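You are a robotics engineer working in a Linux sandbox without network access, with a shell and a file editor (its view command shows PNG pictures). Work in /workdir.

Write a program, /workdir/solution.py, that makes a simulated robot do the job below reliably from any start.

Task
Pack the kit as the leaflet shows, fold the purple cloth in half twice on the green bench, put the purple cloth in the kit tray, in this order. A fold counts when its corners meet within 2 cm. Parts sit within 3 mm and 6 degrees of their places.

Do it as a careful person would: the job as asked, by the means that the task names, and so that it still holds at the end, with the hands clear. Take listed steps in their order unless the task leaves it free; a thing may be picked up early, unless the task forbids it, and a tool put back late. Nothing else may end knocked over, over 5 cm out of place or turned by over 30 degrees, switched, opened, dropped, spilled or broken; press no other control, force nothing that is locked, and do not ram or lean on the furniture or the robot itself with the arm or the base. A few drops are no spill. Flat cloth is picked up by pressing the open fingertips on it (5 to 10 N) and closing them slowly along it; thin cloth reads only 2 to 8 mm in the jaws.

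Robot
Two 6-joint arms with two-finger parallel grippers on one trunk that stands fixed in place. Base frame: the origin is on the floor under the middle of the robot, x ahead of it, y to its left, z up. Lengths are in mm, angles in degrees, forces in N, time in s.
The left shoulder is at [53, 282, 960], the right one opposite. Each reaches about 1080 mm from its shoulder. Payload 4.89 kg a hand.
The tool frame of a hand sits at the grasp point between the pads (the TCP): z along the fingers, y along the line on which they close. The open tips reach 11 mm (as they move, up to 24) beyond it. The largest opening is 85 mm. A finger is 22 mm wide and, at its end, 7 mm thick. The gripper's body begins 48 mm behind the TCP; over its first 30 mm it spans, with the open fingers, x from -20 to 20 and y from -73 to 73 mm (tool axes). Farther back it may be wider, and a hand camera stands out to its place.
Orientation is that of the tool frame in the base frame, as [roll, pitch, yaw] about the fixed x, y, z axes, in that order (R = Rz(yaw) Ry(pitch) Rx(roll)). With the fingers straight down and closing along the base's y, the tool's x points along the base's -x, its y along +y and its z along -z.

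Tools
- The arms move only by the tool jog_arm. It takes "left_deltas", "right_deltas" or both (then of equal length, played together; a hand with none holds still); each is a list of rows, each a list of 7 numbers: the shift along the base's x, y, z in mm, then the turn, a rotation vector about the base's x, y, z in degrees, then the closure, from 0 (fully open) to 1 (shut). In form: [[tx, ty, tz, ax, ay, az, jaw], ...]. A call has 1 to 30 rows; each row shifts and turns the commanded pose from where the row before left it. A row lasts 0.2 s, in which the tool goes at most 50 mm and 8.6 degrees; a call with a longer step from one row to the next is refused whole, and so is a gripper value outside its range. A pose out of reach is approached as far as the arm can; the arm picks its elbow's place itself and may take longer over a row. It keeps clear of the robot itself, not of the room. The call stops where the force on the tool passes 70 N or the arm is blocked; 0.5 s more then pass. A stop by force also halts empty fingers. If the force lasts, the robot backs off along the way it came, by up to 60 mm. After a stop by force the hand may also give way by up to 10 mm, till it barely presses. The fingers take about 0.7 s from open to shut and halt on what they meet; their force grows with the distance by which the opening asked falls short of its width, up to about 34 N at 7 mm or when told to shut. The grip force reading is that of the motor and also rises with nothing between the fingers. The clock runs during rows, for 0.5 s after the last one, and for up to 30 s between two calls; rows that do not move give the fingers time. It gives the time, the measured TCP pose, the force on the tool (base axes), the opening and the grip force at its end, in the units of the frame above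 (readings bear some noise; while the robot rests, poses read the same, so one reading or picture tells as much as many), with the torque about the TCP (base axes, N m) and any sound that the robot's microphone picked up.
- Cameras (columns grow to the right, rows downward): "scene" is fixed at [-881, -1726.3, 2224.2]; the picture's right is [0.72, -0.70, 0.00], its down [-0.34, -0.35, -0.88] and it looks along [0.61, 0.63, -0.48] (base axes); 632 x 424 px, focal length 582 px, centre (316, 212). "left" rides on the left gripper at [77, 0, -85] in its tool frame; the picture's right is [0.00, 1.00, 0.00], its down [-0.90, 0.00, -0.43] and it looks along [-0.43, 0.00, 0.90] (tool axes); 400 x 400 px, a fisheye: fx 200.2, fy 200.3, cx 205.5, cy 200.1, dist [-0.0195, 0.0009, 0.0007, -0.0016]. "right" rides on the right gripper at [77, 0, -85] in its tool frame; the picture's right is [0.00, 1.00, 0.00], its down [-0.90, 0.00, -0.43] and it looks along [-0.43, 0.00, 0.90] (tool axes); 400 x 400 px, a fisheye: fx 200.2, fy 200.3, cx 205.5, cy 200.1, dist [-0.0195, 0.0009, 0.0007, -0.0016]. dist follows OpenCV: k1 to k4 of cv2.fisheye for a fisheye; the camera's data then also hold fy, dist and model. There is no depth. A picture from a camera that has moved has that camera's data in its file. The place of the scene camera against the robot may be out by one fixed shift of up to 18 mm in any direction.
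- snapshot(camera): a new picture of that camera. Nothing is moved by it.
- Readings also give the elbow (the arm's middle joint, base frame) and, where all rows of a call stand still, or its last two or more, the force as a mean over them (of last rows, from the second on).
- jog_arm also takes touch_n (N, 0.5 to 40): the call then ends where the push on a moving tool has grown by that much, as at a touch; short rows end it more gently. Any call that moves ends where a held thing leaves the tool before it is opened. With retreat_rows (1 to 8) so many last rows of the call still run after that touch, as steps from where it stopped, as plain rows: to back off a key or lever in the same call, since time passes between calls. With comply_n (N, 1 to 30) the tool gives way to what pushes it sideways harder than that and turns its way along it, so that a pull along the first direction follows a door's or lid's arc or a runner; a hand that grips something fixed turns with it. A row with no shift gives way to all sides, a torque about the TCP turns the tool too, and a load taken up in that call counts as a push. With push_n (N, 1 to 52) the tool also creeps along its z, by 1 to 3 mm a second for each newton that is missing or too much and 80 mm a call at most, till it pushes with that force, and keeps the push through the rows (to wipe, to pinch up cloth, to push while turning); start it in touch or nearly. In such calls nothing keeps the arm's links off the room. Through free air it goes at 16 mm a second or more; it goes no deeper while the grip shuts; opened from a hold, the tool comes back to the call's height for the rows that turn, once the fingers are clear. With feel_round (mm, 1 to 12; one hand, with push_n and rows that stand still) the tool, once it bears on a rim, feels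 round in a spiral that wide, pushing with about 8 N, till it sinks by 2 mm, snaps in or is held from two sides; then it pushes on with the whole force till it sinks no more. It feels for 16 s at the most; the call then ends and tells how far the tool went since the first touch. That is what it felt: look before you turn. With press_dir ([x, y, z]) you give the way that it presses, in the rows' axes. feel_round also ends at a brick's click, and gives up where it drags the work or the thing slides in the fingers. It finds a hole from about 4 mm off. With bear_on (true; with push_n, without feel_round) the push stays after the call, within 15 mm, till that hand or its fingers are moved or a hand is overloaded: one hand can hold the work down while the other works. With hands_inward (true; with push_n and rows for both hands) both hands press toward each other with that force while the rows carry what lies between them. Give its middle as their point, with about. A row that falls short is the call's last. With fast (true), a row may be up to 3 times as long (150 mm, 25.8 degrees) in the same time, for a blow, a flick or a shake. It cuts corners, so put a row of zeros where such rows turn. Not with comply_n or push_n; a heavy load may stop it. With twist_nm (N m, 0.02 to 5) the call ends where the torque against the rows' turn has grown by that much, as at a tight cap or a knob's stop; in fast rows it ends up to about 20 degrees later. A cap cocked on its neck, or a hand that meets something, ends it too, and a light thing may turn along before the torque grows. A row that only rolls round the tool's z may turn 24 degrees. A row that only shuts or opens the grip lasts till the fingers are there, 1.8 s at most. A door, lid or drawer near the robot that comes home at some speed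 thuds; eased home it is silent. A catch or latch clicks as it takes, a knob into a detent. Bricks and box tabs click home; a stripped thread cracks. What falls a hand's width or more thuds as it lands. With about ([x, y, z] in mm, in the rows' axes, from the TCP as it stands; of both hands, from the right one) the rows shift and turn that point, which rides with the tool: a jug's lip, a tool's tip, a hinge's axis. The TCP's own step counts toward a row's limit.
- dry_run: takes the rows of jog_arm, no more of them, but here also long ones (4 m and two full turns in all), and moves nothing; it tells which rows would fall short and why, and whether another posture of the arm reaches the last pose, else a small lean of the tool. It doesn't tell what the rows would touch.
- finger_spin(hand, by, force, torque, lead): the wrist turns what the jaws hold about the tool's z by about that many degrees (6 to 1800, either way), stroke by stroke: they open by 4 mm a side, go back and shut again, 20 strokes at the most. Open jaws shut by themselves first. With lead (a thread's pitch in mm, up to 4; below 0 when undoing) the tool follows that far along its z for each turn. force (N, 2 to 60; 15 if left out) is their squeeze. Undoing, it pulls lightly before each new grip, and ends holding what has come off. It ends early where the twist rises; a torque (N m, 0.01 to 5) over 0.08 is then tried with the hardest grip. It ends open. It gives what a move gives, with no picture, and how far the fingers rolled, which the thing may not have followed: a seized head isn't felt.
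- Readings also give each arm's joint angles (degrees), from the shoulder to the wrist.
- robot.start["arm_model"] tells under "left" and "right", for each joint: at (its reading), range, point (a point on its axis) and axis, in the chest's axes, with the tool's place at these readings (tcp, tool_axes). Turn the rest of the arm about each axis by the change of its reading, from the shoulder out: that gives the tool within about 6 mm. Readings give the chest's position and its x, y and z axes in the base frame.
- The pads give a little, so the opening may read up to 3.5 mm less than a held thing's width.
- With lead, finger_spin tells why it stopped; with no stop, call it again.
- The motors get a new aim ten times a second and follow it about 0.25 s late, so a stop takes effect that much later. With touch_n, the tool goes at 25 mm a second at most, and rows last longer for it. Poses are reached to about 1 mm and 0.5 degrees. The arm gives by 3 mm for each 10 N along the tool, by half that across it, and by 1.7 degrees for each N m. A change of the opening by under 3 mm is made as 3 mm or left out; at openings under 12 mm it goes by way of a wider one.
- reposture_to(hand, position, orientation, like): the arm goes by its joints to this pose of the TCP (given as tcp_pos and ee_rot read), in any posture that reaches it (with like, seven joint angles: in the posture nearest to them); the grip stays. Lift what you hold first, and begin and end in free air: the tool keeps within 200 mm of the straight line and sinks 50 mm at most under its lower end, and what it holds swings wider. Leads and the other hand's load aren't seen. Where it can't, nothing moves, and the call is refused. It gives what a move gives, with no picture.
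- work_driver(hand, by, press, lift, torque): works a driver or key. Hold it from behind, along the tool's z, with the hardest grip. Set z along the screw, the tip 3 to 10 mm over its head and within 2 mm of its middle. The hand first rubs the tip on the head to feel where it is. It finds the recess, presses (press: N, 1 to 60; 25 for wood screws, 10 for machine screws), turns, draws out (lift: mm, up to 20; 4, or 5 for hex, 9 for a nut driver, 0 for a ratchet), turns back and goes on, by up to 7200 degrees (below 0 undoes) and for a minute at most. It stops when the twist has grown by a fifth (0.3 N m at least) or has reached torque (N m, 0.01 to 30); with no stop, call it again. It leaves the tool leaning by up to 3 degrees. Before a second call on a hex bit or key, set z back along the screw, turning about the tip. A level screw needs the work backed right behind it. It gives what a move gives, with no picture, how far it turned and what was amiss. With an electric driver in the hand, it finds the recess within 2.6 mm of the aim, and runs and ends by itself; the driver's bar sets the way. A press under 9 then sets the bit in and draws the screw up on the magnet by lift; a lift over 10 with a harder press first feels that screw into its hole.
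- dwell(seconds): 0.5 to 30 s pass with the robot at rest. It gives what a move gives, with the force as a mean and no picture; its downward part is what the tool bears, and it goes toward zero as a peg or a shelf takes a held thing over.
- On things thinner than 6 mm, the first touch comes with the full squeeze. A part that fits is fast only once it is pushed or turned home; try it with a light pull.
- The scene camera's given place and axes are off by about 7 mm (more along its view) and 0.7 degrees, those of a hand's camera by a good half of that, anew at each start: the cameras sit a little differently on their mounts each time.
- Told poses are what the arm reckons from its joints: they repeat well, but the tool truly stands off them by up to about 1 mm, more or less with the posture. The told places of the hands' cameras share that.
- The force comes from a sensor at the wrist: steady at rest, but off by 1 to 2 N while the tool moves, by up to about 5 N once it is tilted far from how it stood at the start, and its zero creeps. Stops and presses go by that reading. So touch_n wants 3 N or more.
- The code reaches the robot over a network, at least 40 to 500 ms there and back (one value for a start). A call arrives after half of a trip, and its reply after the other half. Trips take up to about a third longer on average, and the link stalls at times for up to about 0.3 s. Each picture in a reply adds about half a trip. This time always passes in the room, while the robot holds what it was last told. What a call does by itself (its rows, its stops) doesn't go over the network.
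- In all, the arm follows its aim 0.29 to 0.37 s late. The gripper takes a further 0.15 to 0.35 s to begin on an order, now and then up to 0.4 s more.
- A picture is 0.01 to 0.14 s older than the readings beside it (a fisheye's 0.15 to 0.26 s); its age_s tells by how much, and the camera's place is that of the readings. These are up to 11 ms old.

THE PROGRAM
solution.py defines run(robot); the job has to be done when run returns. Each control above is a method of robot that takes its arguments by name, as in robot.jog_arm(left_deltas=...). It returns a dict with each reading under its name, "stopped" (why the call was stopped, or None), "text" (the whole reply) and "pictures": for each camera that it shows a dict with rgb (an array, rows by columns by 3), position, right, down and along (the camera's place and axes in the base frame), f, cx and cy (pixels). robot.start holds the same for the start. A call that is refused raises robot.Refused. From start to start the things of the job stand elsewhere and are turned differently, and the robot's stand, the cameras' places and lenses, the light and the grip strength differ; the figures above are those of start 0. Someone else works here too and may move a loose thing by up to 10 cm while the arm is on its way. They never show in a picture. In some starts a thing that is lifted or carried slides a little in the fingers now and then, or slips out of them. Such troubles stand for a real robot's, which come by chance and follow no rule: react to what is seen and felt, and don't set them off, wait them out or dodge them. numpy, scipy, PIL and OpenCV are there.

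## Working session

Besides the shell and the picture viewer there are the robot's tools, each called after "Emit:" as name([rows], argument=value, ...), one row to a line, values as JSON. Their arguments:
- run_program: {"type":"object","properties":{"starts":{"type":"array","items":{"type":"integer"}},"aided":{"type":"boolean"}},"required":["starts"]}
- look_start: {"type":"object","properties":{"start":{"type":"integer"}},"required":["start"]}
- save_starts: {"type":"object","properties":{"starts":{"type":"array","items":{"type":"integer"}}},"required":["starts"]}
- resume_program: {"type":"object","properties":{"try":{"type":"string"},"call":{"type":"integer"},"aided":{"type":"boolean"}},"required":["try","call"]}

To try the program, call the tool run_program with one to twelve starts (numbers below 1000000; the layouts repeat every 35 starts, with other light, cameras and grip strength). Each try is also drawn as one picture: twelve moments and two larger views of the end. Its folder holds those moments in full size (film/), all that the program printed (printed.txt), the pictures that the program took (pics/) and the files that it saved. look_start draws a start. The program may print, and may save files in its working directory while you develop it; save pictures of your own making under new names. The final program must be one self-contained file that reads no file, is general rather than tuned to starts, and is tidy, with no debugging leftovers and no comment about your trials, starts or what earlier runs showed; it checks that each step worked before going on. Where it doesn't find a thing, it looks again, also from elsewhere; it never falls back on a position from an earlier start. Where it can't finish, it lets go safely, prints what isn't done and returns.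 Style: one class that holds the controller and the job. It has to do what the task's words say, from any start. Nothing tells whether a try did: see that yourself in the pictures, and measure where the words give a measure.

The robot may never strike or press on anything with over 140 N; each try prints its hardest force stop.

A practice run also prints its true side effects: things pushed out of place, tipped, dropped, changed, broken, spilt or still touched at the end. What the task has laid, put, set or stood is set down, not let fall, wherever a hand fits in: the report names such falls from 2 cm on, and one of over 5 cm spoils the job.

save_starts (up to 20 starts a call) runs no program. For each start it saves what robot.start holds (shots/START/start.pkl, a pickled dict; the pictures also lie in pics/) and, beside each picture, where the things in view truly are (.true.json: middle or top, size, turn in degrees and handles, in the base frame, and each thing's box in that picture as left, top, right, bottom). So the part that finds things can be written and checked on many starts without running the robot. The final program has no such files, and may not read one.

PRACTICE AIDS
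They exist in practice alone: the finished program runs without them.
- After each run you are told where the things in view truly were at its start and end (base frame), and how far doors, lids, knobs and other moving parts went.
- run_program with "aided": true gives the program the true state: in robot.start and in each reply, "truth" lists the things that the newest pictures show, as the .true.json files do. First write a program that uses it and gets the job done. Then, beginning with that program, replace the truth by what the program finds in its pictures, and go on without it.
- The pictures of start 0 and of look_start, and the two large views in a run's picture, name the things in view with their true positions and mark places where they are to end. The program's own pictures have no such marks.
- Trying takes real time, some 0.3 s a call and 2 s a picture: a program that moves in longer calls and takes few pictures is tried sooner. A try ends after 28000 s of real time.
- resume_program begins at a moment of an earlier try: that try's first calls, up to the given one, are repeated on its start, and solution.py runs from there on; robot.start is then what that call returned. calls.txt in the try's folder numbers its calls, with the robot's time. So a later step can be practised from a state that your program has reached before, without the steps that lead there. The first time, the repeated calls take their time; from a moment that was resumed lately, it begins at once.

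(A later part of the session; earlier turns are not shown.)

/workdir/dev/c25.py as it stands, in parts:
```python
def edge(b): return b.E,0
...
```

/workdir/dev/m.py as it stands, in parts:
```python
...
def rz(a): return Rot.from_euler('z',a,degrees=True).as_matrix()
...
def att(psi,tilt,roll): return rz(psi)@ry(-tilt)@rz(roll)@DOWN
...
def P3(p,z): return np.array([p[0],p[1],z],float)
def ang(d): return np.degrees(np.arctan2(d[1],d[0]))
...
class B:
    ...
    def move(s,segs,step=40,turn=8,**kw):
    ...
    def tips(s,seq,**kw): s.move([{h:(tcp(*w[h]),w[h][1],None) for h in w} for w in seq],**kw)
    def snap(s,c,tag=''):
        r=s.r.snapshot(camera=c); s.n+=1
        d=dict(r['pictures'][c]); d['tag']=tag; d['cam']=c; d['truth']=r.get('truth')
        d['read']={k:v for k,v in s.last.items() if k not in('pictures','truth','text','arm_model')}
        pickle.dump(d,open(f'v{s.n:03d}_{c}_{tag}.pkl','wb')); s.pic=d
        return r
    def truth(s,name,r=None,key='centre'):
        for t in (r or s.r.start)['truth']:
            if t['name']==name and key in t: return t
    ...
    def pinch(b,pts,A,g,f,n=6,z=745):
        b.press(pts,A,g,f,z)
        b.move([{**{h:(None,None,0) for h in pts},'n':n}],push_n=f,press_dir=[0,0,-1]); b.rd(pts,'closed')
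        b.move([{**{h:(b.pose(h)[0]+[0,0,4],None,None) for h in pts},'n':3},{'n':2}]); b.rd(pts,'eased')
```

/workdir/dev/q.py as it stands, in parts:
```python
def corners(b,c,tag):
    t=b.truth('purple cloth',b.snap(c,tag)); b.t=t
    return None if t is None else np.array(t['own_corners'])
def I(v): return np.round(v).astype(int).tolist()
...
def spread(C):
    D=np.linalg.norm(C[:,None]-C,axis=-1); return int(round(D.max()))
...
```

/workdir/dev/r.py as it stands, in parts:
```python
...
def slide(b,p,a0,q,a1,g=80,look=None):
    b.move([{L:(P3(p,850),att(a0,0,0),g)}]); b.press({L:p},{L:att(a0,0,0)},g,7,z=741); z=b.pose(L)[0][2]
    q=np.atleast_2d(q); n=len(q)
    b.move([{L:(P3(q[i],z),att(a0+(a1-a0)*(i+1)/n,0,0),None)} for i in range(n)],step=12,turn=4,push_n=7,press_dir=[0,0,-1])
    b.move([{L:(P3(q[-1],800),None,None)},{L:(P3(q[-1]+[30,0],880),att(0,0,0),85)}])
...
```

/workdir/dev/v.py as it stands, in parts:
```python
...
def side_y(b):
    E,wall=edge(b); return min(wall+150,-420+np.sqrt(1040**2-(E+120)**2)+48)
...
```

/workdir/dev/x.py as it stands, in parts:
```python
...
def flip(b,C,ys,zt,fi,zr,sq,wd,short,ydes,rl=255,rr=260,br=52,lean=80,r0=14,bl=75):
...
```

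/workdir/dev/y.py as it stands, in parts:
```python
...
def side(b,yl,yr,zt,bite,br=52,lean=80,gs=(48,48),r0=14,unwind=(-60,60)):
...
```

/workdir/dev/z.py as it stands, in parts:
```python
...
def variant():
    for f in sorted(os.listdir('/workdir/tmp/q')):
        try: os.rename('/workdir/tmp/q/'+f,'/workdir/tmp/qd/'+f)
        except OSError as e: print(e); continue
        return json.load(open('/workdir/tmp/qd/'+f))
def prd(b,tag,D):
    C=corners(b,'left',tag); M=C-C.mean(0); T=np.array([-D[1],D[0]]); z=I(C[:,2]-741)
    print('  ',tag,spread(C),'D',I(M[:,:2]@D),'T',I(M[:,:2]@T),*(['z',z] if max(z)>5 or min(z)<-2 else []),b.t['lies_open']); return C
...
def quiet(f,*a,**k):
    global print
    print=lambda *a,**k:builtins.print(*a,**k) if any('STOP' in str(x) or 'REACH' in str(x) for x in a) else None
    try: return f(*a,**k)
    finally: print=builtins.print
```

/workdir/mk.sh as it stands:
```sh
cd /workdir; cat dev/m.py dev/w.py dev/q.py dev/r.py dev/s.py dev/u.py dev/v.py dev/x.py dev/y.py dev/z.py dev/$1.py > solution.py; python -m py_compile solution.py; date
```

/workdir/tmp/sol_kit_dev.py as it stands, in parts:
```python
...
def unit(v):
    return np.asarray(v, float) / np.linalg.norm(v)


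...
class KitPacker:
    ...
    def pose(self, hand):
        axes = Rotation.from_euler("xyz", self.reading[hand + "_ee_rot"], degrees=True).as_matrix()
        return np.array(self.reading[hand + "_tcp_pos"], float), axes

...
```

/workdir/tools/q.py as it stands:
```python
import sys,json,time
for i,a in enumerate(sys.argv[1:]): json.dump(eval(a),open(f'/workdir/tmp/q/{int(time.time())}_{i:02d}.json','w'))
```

```bash
cd /workdir; rm -f tmp/q/*; cat >> dev/z.py <<'EOF'
def fold2m(b,C,oh=65,bite=26,sq=12,wd=(10,24,6),short=14,gs=(66,48),dy=22,zr=None):
    E,wall=edge(b); zr=zr or (45 if side_y(b)-40-wall<90 else 16)
    p=C[:,:2].mean(0); d=unit((C[0]+C[3]-C[1]-C[2])[:2]); n=np.array([d[1],-d[0]]); m=p-n*62; yc=side_y(b)
    slide(b,m,ang(n),[[E+135,wall+160],[E+135,wall+150],[E+135,yc]],-90,g=80); C=corners(b,L,'spun')
    far,near=(C[0]+C[3])[:2]/2,(C[1]+C[2])[:2]/2; n=unit(far-near); d=np.array([-n[1],n[0]]); m=near+n*(oh+25)+d*66
    slide(b,m,ang(n),[E+25,yc],0,g=80); C=corners(b,L,'over')
    k=(C[1]+C[2])/2; zt=min(k[2]+11,688); ys,C=side(b,k[1]+132,k[1],zt,bite,gs=gs)
    flip(b,C,ys,zt,[0,3],zr,sq,wd,short,lambda C:dict.fromkeys(H,(C[[0,3],0].mean()-short,C[[0,3],1].mean()+dy-ys['right']))); return corners(b,L,'f2')
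def totray(b,C,s=20,g=70,f=8,rel=30,zl=6,over=5):
    mid=np.array(b.t['centre'][:2]); k=C[:,:2].mean(0); D=unit(k-mid); p=k-D*s; A=att(ang(D),0,0); print('  TRAY',s,g,f,rel,zl,over,end='')
    b.pinch({L:p},{L:A},g,f,n=max(6,g//7),z=748); print(' gap',b.last['left_finger_gap'],end='')
    b.tips([{L:(P3(p-D*15,790),A)},{L:(P3(p-D*90,920),A)},{L:(P3(p-D*90,990),A)}],step=14); prd(b,'hang',D)
    t=b.truth('kit tray',b.snap('scene','s'),key='top'); yaw=(t['yaw']+180)%180-90; c=np.array(t['top'][:2]); R=rz(yaw)[:2,:2]
    D=R@unit(np.sign(D)); A=att(ang(D),0,0); q=c+R@[-3,-15*np.sign(D[1])]+D*(92-s)
    b.move([{'right':([600,-250,950],None,None)}])
    b.tips([{L:(P3(q-D*95,990),A)}],step=25)
    b.tips([{L:(P3(q-D*x,746+z),A)} for x,z in ((95,160),(92,119),(46,85),(-over,25),(0,zl))],step=10); prd(b,'down',D)
    b.move([{L:(None,None,rel),'n':6}])
    q=b.pose(L)[0]; b.move([{L:(q+[0,0,60],None,None)},{L:(P3(c+[30,0],890),att(0,0,0),85)}],step=20); C=prd(b,'f3',D); K=(np.array(b.t['corners'])[:,:2]-c)@R
    print('   in tray',I((np.array(b.t['centre'][:2])-c)@R),I((C[:,:2].mean(0)-c)@R),'x',I([K[:,0].min(),K[:,0].max()]),b.t['top_z'])
EOF
cat > dev/c34.py <<'EOF'
def run(robot):
    b=B(robot); m,V2,V3=variant(); print(m,V2,end=' '); C=quiet(fold1,b,dx=(6,-1.5)); print('f1',I((C[0]-C[3])[:2]),I((C[1]-C[2])[:2]),end=''); C=quiet(fold2m if m else fold2s,b,C,**V2); prd(b,'f2',unit(C[:,:2].mean(0)-b.t['centre'][:2]))
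    if spread(C)<40: totray(b,C,*V3)
EOF
sh mk.sh c34; python tools/q.py "(1,{},[20])" "(1,{},[24,85])" "(1,dict(short=18,dy=25),[20])" "(1,dict(short=18,dy=25),[24,85])" "(1,dict(short=18,dy=25,sq=6),[20])" "(1,dict(short=18,dy=25,wd=(4,24,6)),[28,85])" "(1,dict(short=18,dy=25,zr=45),[20])" "(1,dict(short=18,dy=25),[20,70,14])" "(0,dict(short=20,dy=28),[20])" "(0,dict(short=20,dy=28,sq=6),[28,85])" "(0,dict(short=20,dy=28,wd=(4,24,6)),[24,85,14])" "(0,dict(short=20,dy=28),[34,85])"
```

```text
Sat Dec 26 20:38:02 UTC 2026
```

Emit:
run_program(starts=[21,22,10,14,6,25,1,19,0,3,11,28], aided=true)

```text
start 21: the program ran to its end; ended at 151 s after 60 calls; force stops 0; side effects: none; picture: runs/046_start21/film.png
truly, at the start (base frame, mm): kit tray middle [772.0, 56.0, 769.0], turned -94.0 degrees; short black spool middle [687.0, -272.0, 766.0], turned 71.0 degrees; short red spool middle [807.0, -346.0, 766.0], turned 11.0 degrees; short teal spool middle [834.0, -208.0, 766.0], turned 9.0 degrees; short purple spool middle [638.0, -180.0, 766.0], turned 80.0 degrees; short white spool middle [645.0, -344.0, 766.0], turned -116.0 degrees; yellow bead tube middle [753.0, -266.0, 768.0], turned -42.0 degrees; pink bead tube middle [795.0, -103.0, 768.0], turned -164.0 degrees; blue bead tube middle [888.0, -270.0, 768.0], turned 97.0 degrees; orange bead tube middle [848.0, -114.0, 768.0], turned 116.0 degrees; green bead tube middle [749.0, -113.0, 768.0], turned 20.0 degrees; purple cloth middle [789.0, 372.0, 741.0], its own corners [[635.0, 491.0, 741.0], [666.0, 233.0, 741.0], [929.0, 259.0, 741.0], [898.0, 516.0, 741.0]], 100% lying open; green bench top [875.0, 260.0, 740.0], turned -90.0 degrees; kit tray top [713.0, 61.0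, 745.0], turned -94.0 degrees
truly, at the end (base frame, mm): kit tray middle [772.0, 56.0, 769.0], turned -94.0 degrees; short black spool middle [687.0, -272.0, 766.0], turned 71.0 degrees; short red spool middle [807.0, -346.0, 766.0], turned 11.0 degrees; short teal spool middle [834.0, -208.0, 766.0], turned 9.0 degrees; short purple spool middle [638.0, -180.0, 766.0], turned 80.0 degrees; short white spool middle [645.0, -344.0, 766.0], turned -116.0 degrees; yellow bead tube middle [753.0, -266.0, 768.0], turned -42.0 degrees; pink bead tube middle [795.0, -103.0, 768.0], turned -164.0 degrees; blue bead tube middle [888.0, -270.0, 768.0], turned 97.0 degrees; orange bead tube middle [848.0, -114.0, 768.0], turned 116.0 degrees; green bead tube middle [749.0, -113.0, 768.0], turned 20.0 degrees; purple cloth middle [718.0, 53.0, 758.0], its own corners [[769.0, 116.0, 775.0], [768.0, 108.0, 761.0], [768.0, 115.0, 758.0], [766.0, 103.0, 768.0]], 22% lying open; green bench top [875.0, 260.0, 740.0], turned -90.0 degrees; kit tray top [713.0, 61.0, 745.0], turned -94.0 degrees; class kit leaflet middle [1053.0, -100.0, 873.0], turned -90.0 degrees
0 {'short': 20, 'dy': 28} f1 [2, 6] [4, 4]   f2 11 D [3, 0, 3, -5] T [6, -5, -5, 3] 0.28
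  TRAY 34 85 8 30 6 5 gap 3.9   hang 20 D [3, 3, 1, -8] T [-4, -1, 9, -4] z [281, 261, 267, 271] 0.16
   down 20 D [3, 3, 2, -8] T [-4, -1, 9, -4] z [43, 23, 29, 34] 0.2
   f3 17 D [5, -1, 3, -6] T [3, -2, 3, -5] z [34, 20, 17, 27] 0.22
   in tray [6, -8] [51, 53] x [-46, 64] 787.0

start 22: the program ran to its end; ended at 171 s after 60 calls; force stops 0; side effects: none; picture: runs/046_start22/film.png
truly, at the start (base frame, mm): kit tray middle [789.0, 42.0, 769.0], turned -92.0 degrees; short black spool middle [701.0, -171.0, 766.0], turned -118.0 degrees; short red spool middle [790.0, -185.0, 766.0], turned -44.0 degrees; short teal spool middle [885.0, -313.0, 766.0], turned 133.0 degrees; short purple spool middle [740.0, -249.0, 766.0], turned 4.0 degrees; short white spool middle [827.0, -249.0, 766.0], turned 83.0 degrees; yellow bead tube middle [772.0, -314.0, 768.0], turned -156.0 degrees; pink bead tube middle [708.0, -324.0, 768.0], turned -134.0 degrees; blue bead tube middle [913.0, -121.0, 768.0], turned 41.0 degrees; orange bead tube middle [800.0, -116.0, 768.0], turned -177.0 degrees; green bead tube middle [888.0, -185.0, 768.0], turned -43.0 degrees; purple cloth middle [814.0, 339.0, 741.0], its own corners [[677.0, 478.0, 741.0], [675.0, 218.0, 741.0], [938.0, 209.0, 741.0], [942.0, 468.0, 741.0]], 100% lying open; green bench top [875.0, 260.0, 740.0], turned -90.0 degrees; kit tray top [730.0, 44.0, 745.0], turned -92.0 degrees
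truly, at the end (base frame, mm): kit tray middle [789.0, 42.0, 769.0], turned -92.0 degrees; short black spool middle [701.0, -171.0, 766.0], turned -118.0 degrees; short red spool middle [790.0, -185.0, 766.0], turned -44.0 degrees; short teal spool middle [885.0, -313.0, 766.0], turned 133.0 degrees; short purple spool middle [740.0, -249.0, 766.0], turned 4.0 degrees; short white spool middle [827.0, -249.0, 766.0], turned 83.0 degrees; yellow bead tube middle [772.0, -314.0, 768.0], turned -156.0 degrees; pink bead tube middle [708.0, -324.0, 768.0], turned -134.0 degrees; blue bead tube middle [913.0, -121.0, 768.0], turned 41.0 degrees; orange bead tube middle [800.0, -116.0, 768.0], turned -177.0 degrees; green bead tube middle [888.0, -185.0, 768.0], turned -43.0 degrees; purple cloth middle [736.0, 48.0, 759.0], its own corners [[790.0, -16.0, 746.0], [801.0, -2.0, 759.0], [794.0, -2.0, 746.0], [787.0, -6.0, 750.0]], 22% lying open; green bench top [875.0, 260.0, 740.0], turned -90.0 degrees; kit tray top [730.0, 44.0, 745.0], turned -92.0 degrees; class kit leaflet middle [1053.0, -100.0, 873.0], turned -90.0 degrees
1 {'short': 18, 'dy': 25, 'wd': [4, 24, 6]} f1 [7, 5] [0, 0]   f2 18 D [9, -5, -4, 1] T [1, -2, -1, 2] z [0, 11, 6, 1] 0.26
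  TRAY 28 85 8 30 6 5 gap 4.0   hang 20 D [8, -3, -3, -2] T [-3, 2, 1, 0] z [251, 266, 266, 261] 0.16
   down 19 D [8, -3, -3, -2] T [-2, 2, 0, 0] z [13, 28, 28, 23] 0.18
   f3 22 D [5, 2, -3, -4] T [-9, 9, 4, -4] z [5, 18, 5, 9] 0.22
   in tray [6, 4] [65, -48] x [-61, 62] 779.0

start 10: the program ran to its end; ended at 160 s after 60 calls; force stops 0; side effects: none; picture: runs/046_start10/film.png
truly, at the start (base frame, mm): kit tray middle [791.0, 38.0, 769.0], turned -93.0 degrees; short black spool middle [895.0, -338.0, 766.0], turned 108.0 degrees; short red spool middle [867.0, -175.0, 766.0], turned 143.0 degrees; short teal spool middle [695.0, -344.0, 766.0], turned 77.0 degrees; short purple spool middle [648.0, -268.0, 766.0], turned 132.0 degrees; short white spool middle [841.0, -240.0, 766.0], turned 33.0 degrees; yellow bead tube middle [751.0, -342.0, 768.0], turned 59.0 degrees; pink bead tube middle [799.0, -136.0, 768.0], turned 101.0 degrees; blue bead tube middle [728.0, -138.0, 768.0], turned -158.0 degrees; orange bead tube middle [622.0, -151.0, 768.0], turned 170.0 degrees; green bead tube middle [780.0, -206.0, 768.0], turned 111.0 degrees; purple cloth middle [824.0, 363.0, 741.0], its own corners [[697.0, 511.0, 741.0], [677.0, 252.0, 741.0], [939.0, 225.0, 741.0], [960.0, 484.0, 741.0]], 100% lying open; green bench top [875.0, 260.0, 740.0], turned -90.0 degrees; kit tray top [732.0, 41.0, 745.0], turned -93.0 degrees
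truly, at the end (base frame, mm): kit tray middle [791.0, 38.0, 769.0], turned -93.0 degrees; short black spool middle [895.0, -338.0, 766.0], turned 108.0 degrees; short red spool middle [867.0, -175.0, 766.0], turned 143.0 degrees; short teal spool middle [695.0, -344.0, 766.0], turned 77.0 degrees; short purple spool middle [648.0, -268.0, 766.0], turned 132.0 degrees; short white spool middle [841.0, -240.0, 766.0], turned 33.0 degrees; yellow bead tube middle [751.0, -342.0, 768.0], turned 59.0 degrees; pink bead tube middle [799.0, -136.0, 768.0], turned 101.0 degrees; blue bead tube middle [728.0, -138.0, 768.0], turned -158.0 degrees; orange bead tube middle [622.0, -151.0, 768.0], turned 170.0 degrees; green bead tube middle [780.0, -206.0, 768.0], turned 111.0 degrees; purple cloth middle [737.0, 37.0, 758.0], its own corners [[802.0, 93.0, 768.0], [792.0, 90.0, 756.0], [792.0, 96.0, 753.0], [792.0, 80.0, 758.0]], 21% lying open; green bench top [875.0, 260.0, 740.0], turned -90.0 degrees; kit tray top [732.0, 41.0, 745.0], turned -93.0 degrees; class kit leaflet middle [1053.0, -100.0, 873.0], turned -90.0 degrees
0 {'short': 20, 'dy': 28} f1 [5, 5] [4, 3]   f2 16 D [2, 5, 4, -11] T [5, 1, -3, -3] 0.26
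  TRAY 20 70 8 30 6 5 gap 3.3   hang 20 D [5, 1, 5, -11] T [0, 0, 2, -2] z [276, 262, 259, 264] 0.14
   down 20 D [5, 1, 4, -11] T [0, 0, 2, -2] z [38, 25, 21, 27] 0.19
   f3 19 D [8, -2, 2, -8] T [-3, 2, 6, -6] z [27, 15, 12, 17] 0.21
   in tray [5, -4] [60, 52] x [-56, 67] 779.0

start 14: the program ran to its end; ended at 169 s after 60 calls; force stops 0; side effects: none; picture: runs/046_start14/film.png
truly, at the start (base frame, mm): kit tray middle [772.0, 44.0, 769.0], turned -100.0 degrees; short black spool middle [847.0, -203.0, 766.0], turned 176.0 degrees; short red spool middle [694.0, -265.0, 766.0], turned 50.0 degrees; short teal spool middle [904.0, -302.0, 766.0], turned -45.0 degrees; short purple spool middle [842.0, -143.0, 766.0], turned -133.0 degrees; short white spool middle [654.0, -327.0, 766.0], turned 8.0 degrees; yellow bead tube middle [749.0, -264.0, 768.0], turned 109.0 degrees; pink bead tube middle [798.0, -281.0, 768.0], turned -26.0 degrees; blue bead tube middle [760.0, -161.0, 768.0], turned -152.0 degrees; orange bead tube middle [675.0, -194.0, 768.0], turned 180.0 degrees; green bead tube middle [748.0, -218.0, 768.0], turned -75.0 degrees; purple cloth middle [783.0, 332.0, 741.0], its own corners [[637.0, 463.0, 741.0], [650.0, 203.0, 741.0], [914.0, 210.0, 741.0], [902.0, 470.0, 741.0]], 100% lying open; green bench top [875.0, 260.0, 740.0], turned -90.0 degrees; kit tray top [714.0, 54.0, 745.0], turned -100.0 degrees
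truly, at the end (base frame, mm): kit tray middle [772.0, 44.0, 769.0], turned -100.0 degrees; short black spool middle [847.0, -203.0, 766.0], turned 176.0 degrees; short red spool middle [694.0, -265.0, 766.0], turned 50.0 degrees; short teal spool middle [904.0, -302.0, 766.0], turned -45.0 degrees; short purple spool middle [842.0, -143.0, 766.0], turned -133.0 degrees; short white spool middle [654.0, -327.0, 766.0], turned 8.0 degrees; yellow bead tube middle [749.0, -264.0, 768.0], turned 109.0 degrees; pink bead tube middle [798.0, -281.0, 768.0], turned -26.0 degrees; blue bead tube middle [760.0, -161.0, 768.0], turned -152.0 degrees; orange bead tube middle [675.0, -194.0, 768.0], turned 180.0 degrees; green bead tube middle [748.0, -218.0, 768.0], turned -75.0 degrees; purple cloth middle [723.0, 60.0, 759.0], its own corners [[764.0, -3.0, 746.0], [763.0, -16.0, 751.0], [773.0, -11.0, 748.0], [764.0, 4.0, 747.0]], 23% lying open; green bench top [875.0, 260.0, 740.0], turned -90.0 degrees; kit tray top [714.0, 54.0, 745.0], turned -100.0 degrees; class kit leaflet middle [1053.0, -100.0, 873.0], turned -90.0 degrees
1 {'short': 18, 'dy': 25, 'zr': 45} f1 [2, 7] [5, 6]   f2 20 D [2, 0, 2, -5] T [7, -13, 1, 5] 0.27
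  TRAY 20 70 8 30 6 5 gap 5.8   hang 24 D [-2, 2, 6, -6] T [-2, 2, 2, -2] z [245, 268, 255, 251] 0.16
   down 21 D [-3, 4, 6, -7] T [-2, 1, 3, -2] z [7, 27, 18, 13] 0.2
   f3 20 D [-4, 6, 8, -10] T [0, -8, 3, 4] z [5, 10, 7, 6] 0.23
   in tray [8, 7] [62, -51] x [-40, 69] 781.0

start 6: the program ran to its end; ended at 160 s after 60 calls; force stops 0; side effects: none; picture: runs/046_start6/film.png
truly, at the start (base frame, mm): kit tray middle [830.0, 59.0, 769.0], turned -89.0 degrees; short black spool middle [931.0, -146.0, 766.0], turned 156.0 degrees; short red spool middle [837.0, -202.0, 766.0], turned 90.0 degrees; short teal spool middle [833.0, -123.0, 766.0], turned -69.0 degrees; short purple spool middle [706.0, -272.0, 766.0], turned 120.0 degrees; short white spool middle [929.0, -294.0, 766.0], turned -123.0 degrees; yellow bead tube middle [694.0, -192.0, 768.0], turned 175.0 degrees; pink bead tube middle [945.0, -220.0, 768.0], turned -1.0 degrees; blue bead tube middle [753.0, -367.0, 768.0], turned 132.0 degrees; orange bead tube middle [704.0, -147.0, 768.0], turned 87.0 degrees; green bead tube middle [764.0, -269.0, 768.0], turned -136.0 degrees; purple cloth middle [851.0, 364.0, 741.0], its own corners [[701.0, 489.0, 741.0], [724.0, 231.0, 741.0], [986.0, 245.0, 741.0], [966.0, 504.0, 741.0]], 100% lying open; green bench top [925.0, 260.0, 740.0], turned -90.0 degrees; kit tray top [771.0, 58.0, 745.0], turned -89.0 degrees
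truly, at the end (base frame, mm): kit tray middle [830.0, 59.0, 769.0], turned -89.0 degrees; short black spool middle [931.0, -146.0, 766.0], turned 156.0 degrees; short red spool middle [837.0, -202.0, 766.0], turned 90.0 degrees; short teal spool middle [833.0, -123.0, 766.0], turned -69.0 degrees; short purple spool middle [706.0, -272.0, 766.0], turned 120.0 degrees; short white spool middle [929.0, -294.0, 766.0], turned -123.0 degrees; yellow bead tube middle [694.0, -192.0, 768.0], turned 175.0 degrees; pink bead tube middle [945.0, -220.0, 768.0], turned -1.0 degrees; blue bead tube middle [753.0, -367.0, 768.0], turned 132.0 degrees; orange bead tube middle [704.0, -147.0, 768.0], turned 87.0 degrees; green bead tube middle [764.0, -269.0, 768.0], turned -136.0 degrees; purple cloth middle [773.0, 60.0, 757.0], its own corners [[830.0, 11.0, 745.0], [839.0, 9.0, 757.0], [847.0, 14.0, 754.0], [828.0, 20.0, 747.0]], 23% lying open; green bench top [925.0, 260.0, 740.0], turned -90.0 degrees; kit tray top [771.0, 58.0, 745.0], turned -89.0 degrees; class kit leaflet middle [1103.0, -100.0, 873.0], turned -90.0 degrees
1 {'short': 18, 'dy': 25, 'sq': 6} f1 [5, 9] [6, 7]   f2 21 D [1, 2, 5, -8] T [6, -14, 6, 2] 0.28
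  TRAY 20 70 8 30 6 5 gap 4.1   hang 25 D [-2, 4, 8, -10] T [1, -2, 0, 1] z [248, 270, 264, 250] 0.14
   down 25 D [-2, 4, 9, -11] T [0, -2, 1, 1] z [11, 33, 26, 13] 0.2
   f3 21 D [-3, 5, 8, -10] T [-6, -1, 8, -1] z [4, 16, 13, 6] 0.23
   in tray [2, 2] [64, -46] x [-67, 75] 782.0

start 25: the program ran to its end; ended at 169 s after 60 calls; force stops 0; side effects: none; picture: runs/046_start25/film.png
truly, at the start (base frame, mm): kit tray middle [821.0, 39.0, 769.0], turned -92.0 degrees; short black spool middle [845.0, -254.0, 766.0], turned 76.0 degrees; short red spool middle [821.0, -130.0, 766.0], turned 60.0 degrees; short teal spool middle [925.0, -278.0, 766.0], turned 150.0 degrees; short purple spool middle [829.0, -193.0, 766.0], turned -101.0 degrees; short white spool middle [766.0, -347.0, 766.0], turned -102.0 degrees; yellow bead tube middle [710.0, -299.0, 768.0], turned 76.0 degrees; pink bead tube middle [741.0, -187.0, 768.0], turned 136.0 degrees; blue bead tube middle [758.0, -289.0, 768.0], turned 88.0 degrees; orange bead tube middle [758.0, -125.0, 768.0], turned -109.0 degrees; green bead tube middle [838.0, -311.0, 768.0], turned 94.0 degrees; purple cloth middle [806.0, 372.0, 741.0], its own corners [[666.0, 508.0, 741.0], [669.0, 247.0, 741.0], [933.0, 244.0, 741.0], [931.0, 503.0, 741.0]], 100% lying open; green bench top [925.0, 260.0, 740.0], turned -90.0 degrees; kit tray top [762.0, 41.0, 745.0], turned -92.0 degrees
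truly, at the end (base frame, mm): kit tray middle [821.0, 39.0, 769.0], turned -92.0 degrees; short black spool middle [845.0, -254.0, 766.0], turned 76.0 degrees; short red spool middle [821.0, -130.0, 766.0], turned 60.0 degrees; short teal spool middle [925.0, -278.0, 766.0], turned 150.0 degrees; short purple spool middle [829.0, -193.0, 766.0], turned -101.0 degrees; short white spool middle [766.0, -347.0, 766.0], turned -102.0 degrees; yellow bead tube middle [710.0, -299.0, 768.0], turned 76.0 degrees; pink bead tube middle [741.0, -187.0, 768.0], turned 136.0 degrees; blue bead tube middle [758.0, -289.0, 768.0], turned 88.0 degrees; orange bead tube middle [758.0, -125.0, 768.0], turned -109.0 degrees; green bead tube middle [838.0, -311.0, 768.0], turned 94.0 degrees; purple cloth middle [762.0, 44.0, 759.0], its own corners [[824.0, -17.0, 752.0], [828.0, -2.0, 776.0], [824.0, 1.0, 756.0], [817.0, -5.0, 754.0]], 21% lying open; green bench top [925.0, 260.0, 740.0], turned -90.0 degrees; kit tray top [762.0, 41.0, 745.0], turned -92.0 degrees; class kit leaflet middle [1087.0, -81.0, 873.0], turned -89.0 degrees
1 {'short': 18, 'dy': 25} f1 [2, 7] [5, 5]   f2 18 D [8, -3, -5, 0] T [1, 1, 0, -2] z [0, 13, 13, 1] 0.26
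  TRAY 20 70 8 30 6 5 gap 4.3   hang 21 D [8, -3, -4, 0] T [-2, 0, 1, 1] z [263, 278, 268, 257] 0.15
   down 21 D [7, -3, -5, 0] T [-2, 1, 0, 0] z [26, 41, 31, 20] 0.19
   f3 29 D [9, 0, -4, -5] T [-7, 6, 5, -4] z [11, 35, 15, 13] 0.21
   in tray [0, 3] [63, -45] x [-63, 64] 781.0

start 1: the program ran to its end; ended at 169 s after 60 calls; force stops 0; side effects: none; picture: runs/046_start1/film.png
truly, at the start (base frame, mm): kit tray middle [843.0, 102.0, 769.0], turned -89.0 degrees; short black spool middle [767.0, -217.0, 766.0], turned 97.0 degrees; short red spool middle [715.0, -76.0, 766.0], turned 35.0 degrees; short teal spool middle [851.0, -225.0, 766.0], turned 170.0 degrees; short purple spool middle [852.0, -59.0, 766.0], turned -93.0 degrees; short white spool middle [896.0, -139.0, 766.0], turned 13.0 degrees; yellow bead tube middle [943.0, -86.0, 768.0], turned 76.0 degrees; pink bead tube middle [680.0, -253.0, 768.0], turned -59.0 degrees; blue bead tube middle [693.0, -130.0, 768.0], turned -16.0 degrees; orange bead tube middle [941.0, -188.0, 768.0], turned -2.0 degrees; green bead tube middle [706.0, -196.0, 768.0], turned -98.0 degrees; purple cloth middle [845.0, 407.0, 741.0], its own corners [[691.0, 527.0, 741.0], [721.0, 269.0, 742.0], [984.0, 294.0, 741.0], [955.0, 551.0, 741.0]], 100% lying open; green bench top [925.0, 310.0, 740.0], turned -90.0 degrees; kit tray top [784.0, 101.0, 745.0], turned -89.0 degrees
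truly, at the end (base frame, mm): kit tray middle [843.0, 102.0, 769.0], turned -89.0 degrees; short black spool middle [767.0, -217.0, 766.0], turned 97.0 degrees; short red spool middle [715.0, -76.0, 766.0], turned 35.0 degrees; short teal spool middle [851.0, -225.0, 766.0], turned 170.0 degrees; short purple spool middle [852.0, -59.0, 766.0], turned -93.0 degrees; short white spool middle [896.0, -139.0, 766.0], turned 13.0 degrees; yellow bead tube middle [943.0, -86.0, 768.0], turned 76.0 degrees; pink bead tube middle [680.0, -253.0, 768.0], turned -59.0 degrees; blue bead tube middle [693.0, -130.0, 768.0], turned -16.0 degrees; orange bead tube middle [941.0, -188.0, 768.0], turned -2.0 degrees; green bead tube middle [706.0, -196.0, 768.0], turned -98.0 degrees; purple cloth middle [791.0, 101.0, 758.0], its own corners [[855.0, 58.0, 751.0], [845.0, 47.0, 755.0], [853.0, 41.0, 746.0], [846.0, 57.0, 747.0]], 20% lying open; green bench top [925.0, 310.0, 740.0], turned -90.0 degrees; kit tray top [784.0, 101.0, 745.0], turned -89.0 degrees; class kit leaflet middle [1103.0, -50.0, 873.0], turned -90.0 degrees
1 {} f1 [-5, 11] [3, 11]   f2 28 D [1, -7, 7, -1] T [13, -12, -1, 0] z [0, 9, 3, 0] 0.3
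  TRAY 20 70 8 30 6 5 gap 5.5   hang 28 D [-1, -5, 8, -3] T [0, 1, -1, 0] z [245, 270, 246, 248] 0.15
   down 28 D [-1, -5, 9, -3] T [1, 1, -2, 1] z [9, 33, 9, 10] 0.18
   f3 18 D [-1, -1, 9, -7] T [9, -6, -5, 2] z [10, 14, 5, 6] 0.2
   in tray [7, 0] [65, -51] x [-59, 68] 782.0

start 19: the program ran to its end; ended at 157 s after 60 calls; force stops 0; side effects: none; picture: runs/046_start19/film.png
truly, at the start (base frame, mm): kit tray middle [794.0, 153.0, 769.0], turned -89.0 degrees; short black spool middle [906.0, -82.0, 766.0], turned -172.0 degrees; short red spool middle [666.0, -83.0, 766.0], turned 117.0 degrees; short teal spool middle [812.0, -11.0, 766.0], turned -9.0 degrees; short purple spool middle [735.0, -158.0, 766.0], turned 8.0 degrees; short white spool middle [835.0, -136.0, 766.0], turned 156.0 degrees; yellow bead tube middle [717.0, -101.0, 768.0], turned 90.0 degrees; pink bead tube middle [649.0, -212.0, 768.0], turned -147.0 degrees; blue bead tube middle [745.0, -23.0, 768.0], turned -159.0 degrees; orange bead tube middle [877.0, -223.0, 768.0], turned 124.0 degrees; green bead tube middle [896.0, -8.0, 768.0], turned -170.0 degrees; purple cloth middle [820.0, 468.0, 741.0], its own corners [[729.0, 640.0, 741.0], [651.0, 392.0, 741.0], [900.0, 307.0, 741.0], [979.0, 555.0, 741.0]], 100% lying open; green bench top [875.0, 360.0, 740.0], turned -90.0 degrees; kit tray top [735.0, 152.0, 745.0], turned -89.0 degrees
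truly, at the end (base frame, mm): kit tray middle [794.0, 153.0, 769.0], turned -89.0 degrees; short black spool middle [906.0, -82.0, 766.0], turned -172.0 degrees; short red spool middle [666.0, -83.0, 766.0], turned 117.0 degrees; short teal spool middle [812.0, -11.0, 766.0], turned -9.0 degrees; short purple spool middle [735.0, -158.0, 766.0], turned 8.0 degrees; short white spool middle [835.0, -136.0, 766.0], turned 156.0 degrees; yellow bead tube middle [717.0, -101.0, 768.0], turned 90.0 degrees; pink bead tube middle [649.0, -212.0, 768.0], turned -147.0 degrees; blue bead tube middle [745.0, -23.0, 768.0], turned -159.0 degrees; orange bead tube middle [877.0, -223.0, 768.0], turned 124.0 degrees; green bead tube middle [896.0, -8.0, 768.0], turned -170.0 degrees; purple cloth middle [740.0, 161.0, 757.0], its own corners [[791.0, 100.0, 749.0], [799.0, 97.0, 758.0], [799.0, 95.0, 746.0], [787.0, 109.0, 755.0]], 22% lying open; green bench top [875.0, 360.0, 740.0], turned -90.0 degrees; kit tray top [735.0, 152.0, 745.0], turned -89.0 degrees; class kit leaflet middle [1053.0, 0.0, 873.0], turned -90.0 degrees
1 {} f1 [4, 8] [2, 8]   f2 18 D [0, -1, 9, -9] T [7, -8, -1, 2] z [0, 7, 1, 1] 0.29
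  TRAY 24 85 8 30 6 5 gap 3.9   hang 18 D [0, 4, 6, -9] T [4, 0, -7, 2] z [249, 264, 252, 256] 0.15
   down 18 D [0, 5, 5, -10] T [4, 1, -7, 2] z [10, 25, 13, 17] 0.19
   f3 21 D [-2, 6, 7, -11] T [-2, 1, 0, 1] z [8, 17, 5, 14] 0.22
   in tray [5, 9] [58, -53] x [-51, 74] 783.0

start 0: the program ran to its end; ended at 160 s after 60 calls; force stops 0; side effects: none; picture: runs/046_start0/film.png
truly, at the start (base frame, mm): kit tray middle [782.0, 114.0, 769.0], turned -85.0 degrees; short black spool middle [793.0, -98.0, 766.0], turned 95.0 degrees; short red spool middle [838.0, -203.0, 766.0], turned -81.0 degrees; short teal spool middle [898.0, -148.0, 766.0], turned 91.0 degrees; short purple spool middle [854.0, -48.0, 766.0], turned 89.0 degrees; short white spool middle [606.0, -250.0, 766.0], turned 70.0 degrees; yellow bead tube middle [650.0, -166.0, 768.0], turned -62.0 degrees; pink bead tube middle [778.0, -299.0, 768.0], turned 33.0 degrees; blue bead tube middle [736.0, -190.0, 768.0], turned -5.0 degrees; orange bead tube middle [874.0, -300.0, 768.0], turned 96.0 degrees; green bead tube middle [889.0, -236.0, 768.0], turned 24.0 degrees; purple cloth middle [805.0, 388.0, 741.0], its own corners [[689.0, 545.0, 741.0], [650.0, 287.0, 741.0], [910.0, 244.0, 741.0], [950.0, 498.0, 741.0]], 100% lying open; green bench top [875.0, 310.0, 740.0], turned -90.0 degrees; kit tray top [724.0, 109.0, 745.0], turned -85.0 degrees
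truly, at the end (base frame, mm): kit tray middle [782.0, 114.0, 769.0], turned -85.0 degrees; short black spool middle [793.0, -98.0, 766.0], turned 95.0 degrees; short red spool middle [838.0, -203.0, 766.0], turned -81.0 degrees; short teal spool middle [898.0, -148.0, 766.0], turned 91.0 degrees; short purple spool middle [854.0, -48.0, 766.0], turned 89.0 degrees; short white spool middle [606.0, -250.0, 766.0], turned 70.0 degrees; yellow bead tube middle [650.0, -166.0, 768.0], turned -62.0 degrees; pink bead tube middle [778.0, -299.0, 768.0], turned 33.0 degrees; blue bead tube middle [736.0, -190.0, 768.0], turned -5.0 degrees; orange bead tube middle [874.0, -300.0, 768.0], turned 96.0 degrees; green bead tube middle [889.0, -236.0, 768.0], turned 24.0 degrees; purple cloth middle [731.0, 107.0, 756.0], its own corners [[782.0, 173.0, 758.0], [779.0, 175.0, 746.0], [781.0, 173.0, 751.0], [776.0, 158.0, 754.0]], 23% lying open; green bench top [875.0, 310.0, 740.0], turned -90.0 degrees; kit tray top [724.0, 109.0, 745.0], turned -85.0 degrees; class kit leaflet middle [1053.0, -50.0, 873.0], turned -90.0 degrees
0 {'short': 20, 'dy': 28, 'sq': 6} f1 [6, 6] [6, 4]   f2 18 D [3, 5, 4, -11] T [-3, 6, 0, -3] 0.27
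  TRAY 28 85 8 30 6 5 gap 4.0   hang 20 D [4, 6, 0, -10] T [-4, 2, 6, -4] z [265, 249, 266, 259] 0.16
   down 20 D [4, 5, 1, -11] T [-4, 2, 6, -4] z [28, 11, 28, 21] 0.2
   f3 19 D [4, 4, 3, -11] T [0, 4, 1, -5] z [17, 5, 10, 13] 0.23
   in tray [7, -3] [61, 56] x [-42, 79] 778.0

start 3: the program ran to its end; ended at 154 s after 60 calls; force stops 0; side effects: none; picture: runs/046_start3/film.png
truly, at the start (base frame, mm): kit tray middle [780.0, 107.0, 769.0], turned -92.0 degrees; short black spool middle [815.0, -190.0, 766.0], turned 113.0 degrees; short red spool middle [784.0, -66.0, 766.0], turned 127.0 degrees; short teal spool middle [698.0, -227.0, 766.0], turned -17.0 degrees; short purple spool middle [847.0, -83.0, 766.0], turned 129.0 degrees; short white spool middle [766.0, -130.0, 766.0], turned -72.0 degrees; yellow bead tube middle [904.0, -166.0, 768.0], turned 63.0 degrees; pink bead tube middle [843.0, -263.0, 768.0], turned -50.0 degrees; blue bead tube middle [669.0, -52.0, 768.0], turned 122.0 degrees; orange bead tube middle [636.0, -245.0, 768.0], turned -24.0 degrees; green bead tube middle [847.0, -136.0, 768.0], turned 96.0 degrees; purple cloth middle [833.0, 392.0, 741.0], its own corners [[661.0, 483.0, 741.0], [736.0, 234.0, 741.0], [990.0, 305.0, 741.0], [916.0, 553.0, 741.0]], 100% lying open; green bench top [875.0, 310.0, 740.0], turned -90.0 degrees; kit tray top [721.0, 109.0, 745.0], turned -92.0 degrees
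truly, at the end (base frame, mm): kit tray middle [780.0, 107.0, 769.0], turned -92.0 degrees; short black spool middle [815.0, -190.0, 766.0], turned 113.0 degrees; short red spool middle [784.0, -66.0, 766.0], turned 127.0 degrees; short teal spool middle [698.0, -227.0, 766.0], turned -17.0 degrees; short purple spool middle [847.0, -83.0, 766.0], turned 129.0 degrees; short white spool middle [766.0, -130.0, 766.0], turned -72.0 degrees; yellow bead tube middle [904.0, -166.0, 768.0], turned 63.0 degrees; pink bead tube middle [843.0, -263.0, 768.0], turned -50.0 degrees; blue bead tube middle [669.0, -52.0, 768.0], turned 122.0 degrees; orange bead tube middle [636.0, -245.0, 768.0], turned -24.0 degrees; green bead tube middle [847.0, -136.0, 768.0], turned 96.0 degrees; purple cloth middle [735.0, 95.0, 757.0], its own corners [[792.0, 168.0, 758.0], [792.0, 138.0, 746.0], [792.0, 149.0, 748.0], [790.0, 149.0, 750.0]], 23% lying open; green bench top [875.0, 310.0, 740.0], turned -90.0 degrees; kit tray top [721.0, 109.0, 745.0], turned -92.0 degrees; class kit leaflet middle [1053.0, -50.0, 873.0], turned -90.0 degrees
0 {'short': 20, 'dy': 28, 'wd': [4, 24, 6]} f1 [7, 4] [-6, 3]   f2 13 D [6, -2, 0, -4] T [3, 1, 2, -5] 0.27
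  TRAY 24 85 14 30 6 5 gap 5.1   hang 33 D [7, -5, 2, -4] T [-1, 0, 1, 0] z [279, 249, 267, 261] 0.16
   down 33 D [8, -5, 2, -4] T [-1, 0, 1, 0] z [45, 15, 32, 26] 0.2
   f3 32 D [12, -9, -1, -2] T [12, -10, -2, 0] z [17, 5, 7, 9] 0.23
   in tray [14, -14] [69, 44] x [-46, 81] 778.0

start 11: the program ran to its end; ended at 166 s after 60 calls; force stops 0; side effects: none; picture: runs/046_start11/film.png
truly, at the start (base frame, mm): kit tray middle [838.0, 61.0, 769.0], turned -87.0 degrees; short black spool middle [778.0, -203.0, 766.0], turned -164.0 degrees; short red spool middle [791.0, -266.0, 766.0], turned -4.0 degrees; short teal spool middle [949.0, -198.0, 766.0], turned 108.0 degrees; short purple spool middle [712.0, -352.0, 766.0], turned 175.0 degrees; short white spool middle [720.0, -154.0, 766.0], turned -90.0 degrees; yellow bead tube middle [911.0, -271.0, 768.0], turned 3.0 degrees; pink bead tube middle [839.0, -313.0, 768.0], turned 7.0 degrees; blue bead tube middle [793.0, -130.0, 768.0], turned -155.0 degrees; orange bead tube middle [654.0, -172.0, 768.0], turned -102.0 degrees; green bead tube middle [918.0, -139.0, 768.0], turned -140.0 degrees; purple cloth middle [866.0, 339.0, 741.0], its own corners [[721.0, 471.0, 741.0], [732.0, 211.0, 741.0], [996.0, 217.0, 741.0], [986.0, 475.0, 741.0]], 100% lying open; green bench top [925.0, 260.0, 740.0], turned -90.0 degrees; kit tray top [779.0, 58.0, 745.0], turned -87.0 degrees
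truly, at the end (base frame, mm): kit tray middle [838.0, 61.0, 769.0], turned -87.0 degrees; short black spool middle [778.0, -203.0, 766.0], turned -164.0 degrees; short red spool middle [791.0, -266.0, 766.0], turned -4.0 degrees; short teal spool middle [949.0, -198.0, 766.0], turned 108.0 degrees; short purple spool middle [712.0, -352.0, 766.0], turned 175.0 degrees; short white spool middle [720.0, -154.0, 766.0], turned -90.0 degrees; yellow bead tube middle [911.0, -271.0, 768.0], turned 3.0 degrees; pink bead tube middle [839.0, -313.0, 768.0], turned 7.0 degrees; blue bead tube middle [793.0, -130.0, 768.0], turned -155.0 degrees; orange bead tube middle [654.0, -172.0, 768.0], turned -102.0 degrees; green bead tube middle [918.0, -139.0, 768.0], turned -140.0 degrees; purple cloth middle [772.0, 78.0, 756.0], its own corners [[796.0, 53.0, 746.0], [826.0, 12.0, 775.0], [856.0, 9.0, 755.0], [812.0, 74.0, 747.0]], 28% lying open; green bench top [925.0, 260.0, 740.0], turned -90.0 degrees; kit tray top [779.0, 58.0, 745.0], turned -87.0 degrees; class kit leaflet middle [1103.0, -100.0, 873.0], turned -90.0 degrees
1 {'short': 18, 'dy': 25} f1 [5, 8] [5, 5]   f2 25 D [3, -9, 11, -5] T [6, -7, -2, 3] z [0, 16, 1, 1] 0.28
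  TRAY 20 70 14 30 6 5 gap 8.3   hang 248 D [18, -31, -5, 19] T [2, -10, -1, 9] z [47, 274, 268, 32] 0.13
   down 79 D [-25, 11, 43, -28] T [-6, -9, -4, 20] z [4, 40, 31, 6] 0.27
   f3 79 D [-30, 19, 44, -33] T [-6, -16, 2, 20] z [5, 34, 14, 6] 0.28
   in tray [-6, 20] [42, -23] x [-72, 81] 782.0

start 28: the program ran to its end; ended at 147 s after 60 calls; force stops 0; side effects: none; picture: runs/046_start28/film.png
truly, at the start (base frame, mm): kit tray middle [817.0, 42.0, 769.0], turned -87.0 degrees; short black spool middle [734.0, -169.0, 766.0], turned 91.0 degrees; short red spool middle [718.0, -326.0, 766.0], turned -90.0 degrees; short teal spool middle [951.0, -136.0, 766.0], turned 151.0 degrees; short purple spool middle [865.0, -199.0, 766.0], turned -1.0 degrees; short white spool middle [854.0, -283.0, 766.0], turned 102.0 degrees; yellow bead tube middle [839.0, -131.0, 768.0], turned -171.0 degrees; pink bead tube middle [788.0, -224.0, 768.0], turned 101.0 degrees; blue bead tube middle [695.0, -277.0, 768.0], turned -68.0 degrees; orange bead tube middle [762.0, -111.0, 768.0], turned 171.0 degrees; green bead tube middle [909.0, -249.0, 768.0], turned 141.0 degrees; purple cloth middle [864.0, 376.0, 741.0], its own corners [[743.0, 529.0, 741.0], [712.0, 271.0, 741.0], [973.0, 233.0, 741.0], [1005.0, 491.0, 741.0]], 100% lying open; green bench top [925.0, 260.0, 740.0], turned -90.0 degrees; kit tray top [758.0, 39.0, 745.0], turned -87.0 degrees
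truly, at the end (base frame, mm): kit tray middle [817.0, 42.0, 769.0], turned -87.0 degrees; short black spool middle [734.0, -169.0, 766.0], turned 91.0 degrees; short red spool middle [718.0, -326.0, 766.0], turned -90.0 degrees; short teal spool middle [951.0, -136.0, 766.0], turned 151.0 degrees; short purple spool middle [865.0, -199.0, 766.0], turned -1.0 degrees; short white spool middle [854.0, -283.0, 766.0], turned 102.0 degrees; yellow bead tube middle [839.0, -131.0, 768.0], turned -171.0 degrees; pink bead tube middle [788.0, -224.0, 768.0], turned 101.0 degrees; blue bead tube middle [695.0, -277.0, 768.0], turned -68.0 degrees; orange bead tube middle [762.0, -111.0, 768.0], turned 171.0 degrees; green bead tube middle [909.0, -249.0, 768.0], turned 141.0 degrees; purple cloth middle [762.0, 44.0, 755.0], its own corners [[815.0, -27.0, 747.0], [819.0, -13.0, 762.0], [826.0, -4.0, 754.0], [817.0, -14.0, 753.0]], 22% lying open; green bench top [925.0, 260.0, 740.0], turned -90.0 degrees; kit tray top [758.0, 39.0, 745.0], turned -87.0 degrees; class kit leaflet middle [1092.0, -60.0, 873.0], turned -91.0 degrees
1 {'short': 18, 'dy': 25} f1 [4, 8] [5, 7]   f2 16 D [8, -5, -3, 0] T [2, -3, 3, -2] z [0, 9, 1, 1] 0.27
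  TRAY 24 85 8 30 6 5 gap 8.4   hang 27 D [9, -10, 0, 1] T [-7, -1, 5, 3] z [263, 280, 256, 265] 0.16
   down 27 D [8, -10, 1, 1] T [-7, -2, 5, 4] z [25, 42, 18, 26] 0.21
   f3 26 D [5, -1, -2, -2] T [-12, 1, 12, -1] z [6, 21, 13, 12] 0.22
   in tray [4, 5] [58, -57] x [-58, 61] 775.0
```

```bash
cd /workdir; sed -n 17,56p dev/r.py | cut -c1-260; for r in 029 030 031 032 033 034 035 036; do d=$(ls -d runs/${r}_* | head -1); echo "$r: $(ls -d runs/${r}_* | wc -l) $(ls $d | grep pkl | sed 's/v[0-9]*_//;s/.pkl//' | tr '\n' ' ' | cut -c1-200)"; done
```

```text
    print('   took',b.last['left_finger_gap'],b.last['left_contact_force']); b.snap('right','took')
def tip(p,R): return {L:(np.array(p,float)-R[:,2]*24,R,None)}
def flip(b,C,s,hgt,oh=24):
    E,wall=edge(b); p=C[:,:2].mean(0); d=unit((C[0]+C[3]-C[1]-C[2])[:2]); n=np.array([d[1],-d[0]]); m=p-n*62
    yc=wall+150; slide(b,m,ang(n),[[E+135,yc],[E+130-oh,yc]],-90); C=pr1(b,'spun'); watch(b,yc)
    near,far=(C[1]+C[2])/2,(C[0]+C[3])/2; y=near[1]+s; bite=E-2-near[0]; take(b,y)
    xc=far[0]-130; R=130-bite
    for th in (25,50,75,100,125,150):
        seg=tip([xc-R*np.cos(np.radians(th))*(1 if th<90 else .95),y,743+hgt*R*np.sin(np.radians(th))],att(0,np.clip(80-th*.9,-15,50),90))
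        b.move([seg],step=12)
        if th in (75,150): b.snap('right',f'arc{th}')
    C=corners(b,L,'arc'); far=(C[0]+C[3])/2; now=(C[1]+C[2])/2; print('   bite',round(bite),'far',I(far-[xc+130,y-s,741]),'held',I(now-far))
    y+=far[1]-near[1]; T=min(t for t in range(-30,1,3) if ik(L,tip([far[0]-bite,y,750],att(0,t,90))[L][0],att(0,t,90))[0]<803); A=att(0,T,90)
    b.move([tip([far[0]-bite-4,y,768],A),tip([far[0]-bite,y,750],A)],step=8); b.snap('right','laid'); pr2(b,'laid')
    b.move([{L:(None,None,14),'n':3}]); q=b.pose(L)[0]
    b.move([{L:(q+[18,0,10],None,None)},{L:(q+[22,0,50],None,None)}],step=8)
    b.move([{L:([far[0]-40,yc,880],att(0,0,0),85)}]); return pr2(b,'f2')
def fold2m(b,C,bias,inn,lay):
    g=85; w,p,n,d,A=grab2(b,C,g,9,bias,inn,rows=12); watch(b,p[1]-40); hang=90
    b.tips([w(0,800,0),w(-40,741+hang+30,10)],step=12); pr2(b,'hang'); b.snap('right','hang')
    way={'long':[w(-50,741+hang+14,15),w(30,741+hang-25,30),w(85,772,45),w(105,753,45)],
         'vert':[w(-40,741+hang-12,10),w(10,741+hang-35,30),w(50,772,45),w(70,753,45)]}[lay]
    b.tips(way[:2],step=10); b.snap('right','mid'); b.tips(way[2:],step=10); pr2(b,'laid'); b.snap('right','laid')
    b.move([{L:(None,None,20),'n':2}]); q=b.pose(L)[0]
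    b.move([{L:(q+P3(d*45,18),None,None)},{L:(q+P3(d*55,60),None,None)}],step=15)
    b.move([{L:(P3(p+n*10+d*20,880),A,85)}]); return pr2(b,'f2')
def carry3(b,C,s,oh=24):
    E,wall=edge(b); k=C[:,:2].mean(0); c=np.array(b.t['centre'][:2]); a=ang(k-c); a0=(a+45+45)%90-45
    rot=(-135-a+180)%360-180; a0=a0+(45 if rot<-120 else 0)
    c2=np.array([E-oh+np.linalg.norm(k-c)*.707,wall+150]); slide(b,c,a0,c2,a0+rot,g=70); C=pr2(b,'edge')
    k=C.mean(0); y=k[1]+s; bite=E-2-k[0]; watch(b,y); take(b,y)
    b.move([tip([E+15,y,775],att(0,55,90)),tip([E+70,y,860],att(0,15,90)),tip([E+80,y,930],att(0,0,90))],step=15); b.snap('right','hang3')
    b.move([{'right':([560,-120,950],att(0,20,0),85)}])
    t=b.truth('kit tray',b.snap('scene','s'),key='top'); yaw=(t['yaw']+180)%180-90; c=np.array(t['top'][:2]); R=rz(yaw)[:2,:2]
    def w(y,z,l): return tip(P3(c+R@[s-64,y],745+z),att(yaw-90,l,90))
    b.move([w(-60,185,10)],step=25); pr2(b,'hang3')
    b.move([w(-80,138,15),w(-10,80,22),w(45,25,22),w(60,8,22)],step=10); pr2(b,'laid3')
    b.move([{L:(None,None,18),'n':3}]); q=b.pose(L)[0]
    b.move([{L:(q+P3(R@[0,14],12),None,None)},{L:(q+P3(R@[0,18],55),None,None)}],step=8)
    b.move([{L:(P3(c+[30,0],880),att(0,0,0),85)}]); pr2(b,'f3'); print('   bite',round(bite),'in tray',I((np.array(b.t['centre'][:2])-c)),b.t['top_z'])
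029: 8 left_drag left_bite left_f1 left_spun left_bite2 left_f2 left_got scene_s left_hang3 left_laid3 left_f3 
030: 8 left_drag left_bite left_f1 left_spun right_under left_under right_took right_arc75 right_arc150 left_arc right_laid left_laid left_f2 
031: 8 left_drag left_bite left_f1 left_bite2 left_old-1 left_long-1 left_old+1 left_edge-1 left_edge+1 left_edge+1 left_f2 left_hang1 left_hop1 
032: 1 left_f1 left_spun left_spun left_spun left_spun left_spun right_under left_under right_took left_took left_pulled right_arc90 right_arc140 left_arc right_laid left_laid right_f2 left_f2 
033: 8 left_drag left_bite left_f1 left_bite2 left_hang right_hang left_half right_half left_over right_over right_f2 left_f2 
034: 5 left_drag left_bite left_f1 left_spun left_over right_under left_under right_took left_took left_out scene_arc right_arc left_arc left_near right_laid scene_laid left_laid left_f2 
035: 1 left_over right_under left_under right_took left_took left_out scene_arc right_arc left_arc left_near right_laid scene_laid left_laid left_f2 
036: 6 left_drag left_bite left_f1 left_spun left_over right_under left_took right_arc left_arc right_laid left_laid left_f2 scene_s left_hang left_f3 
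```

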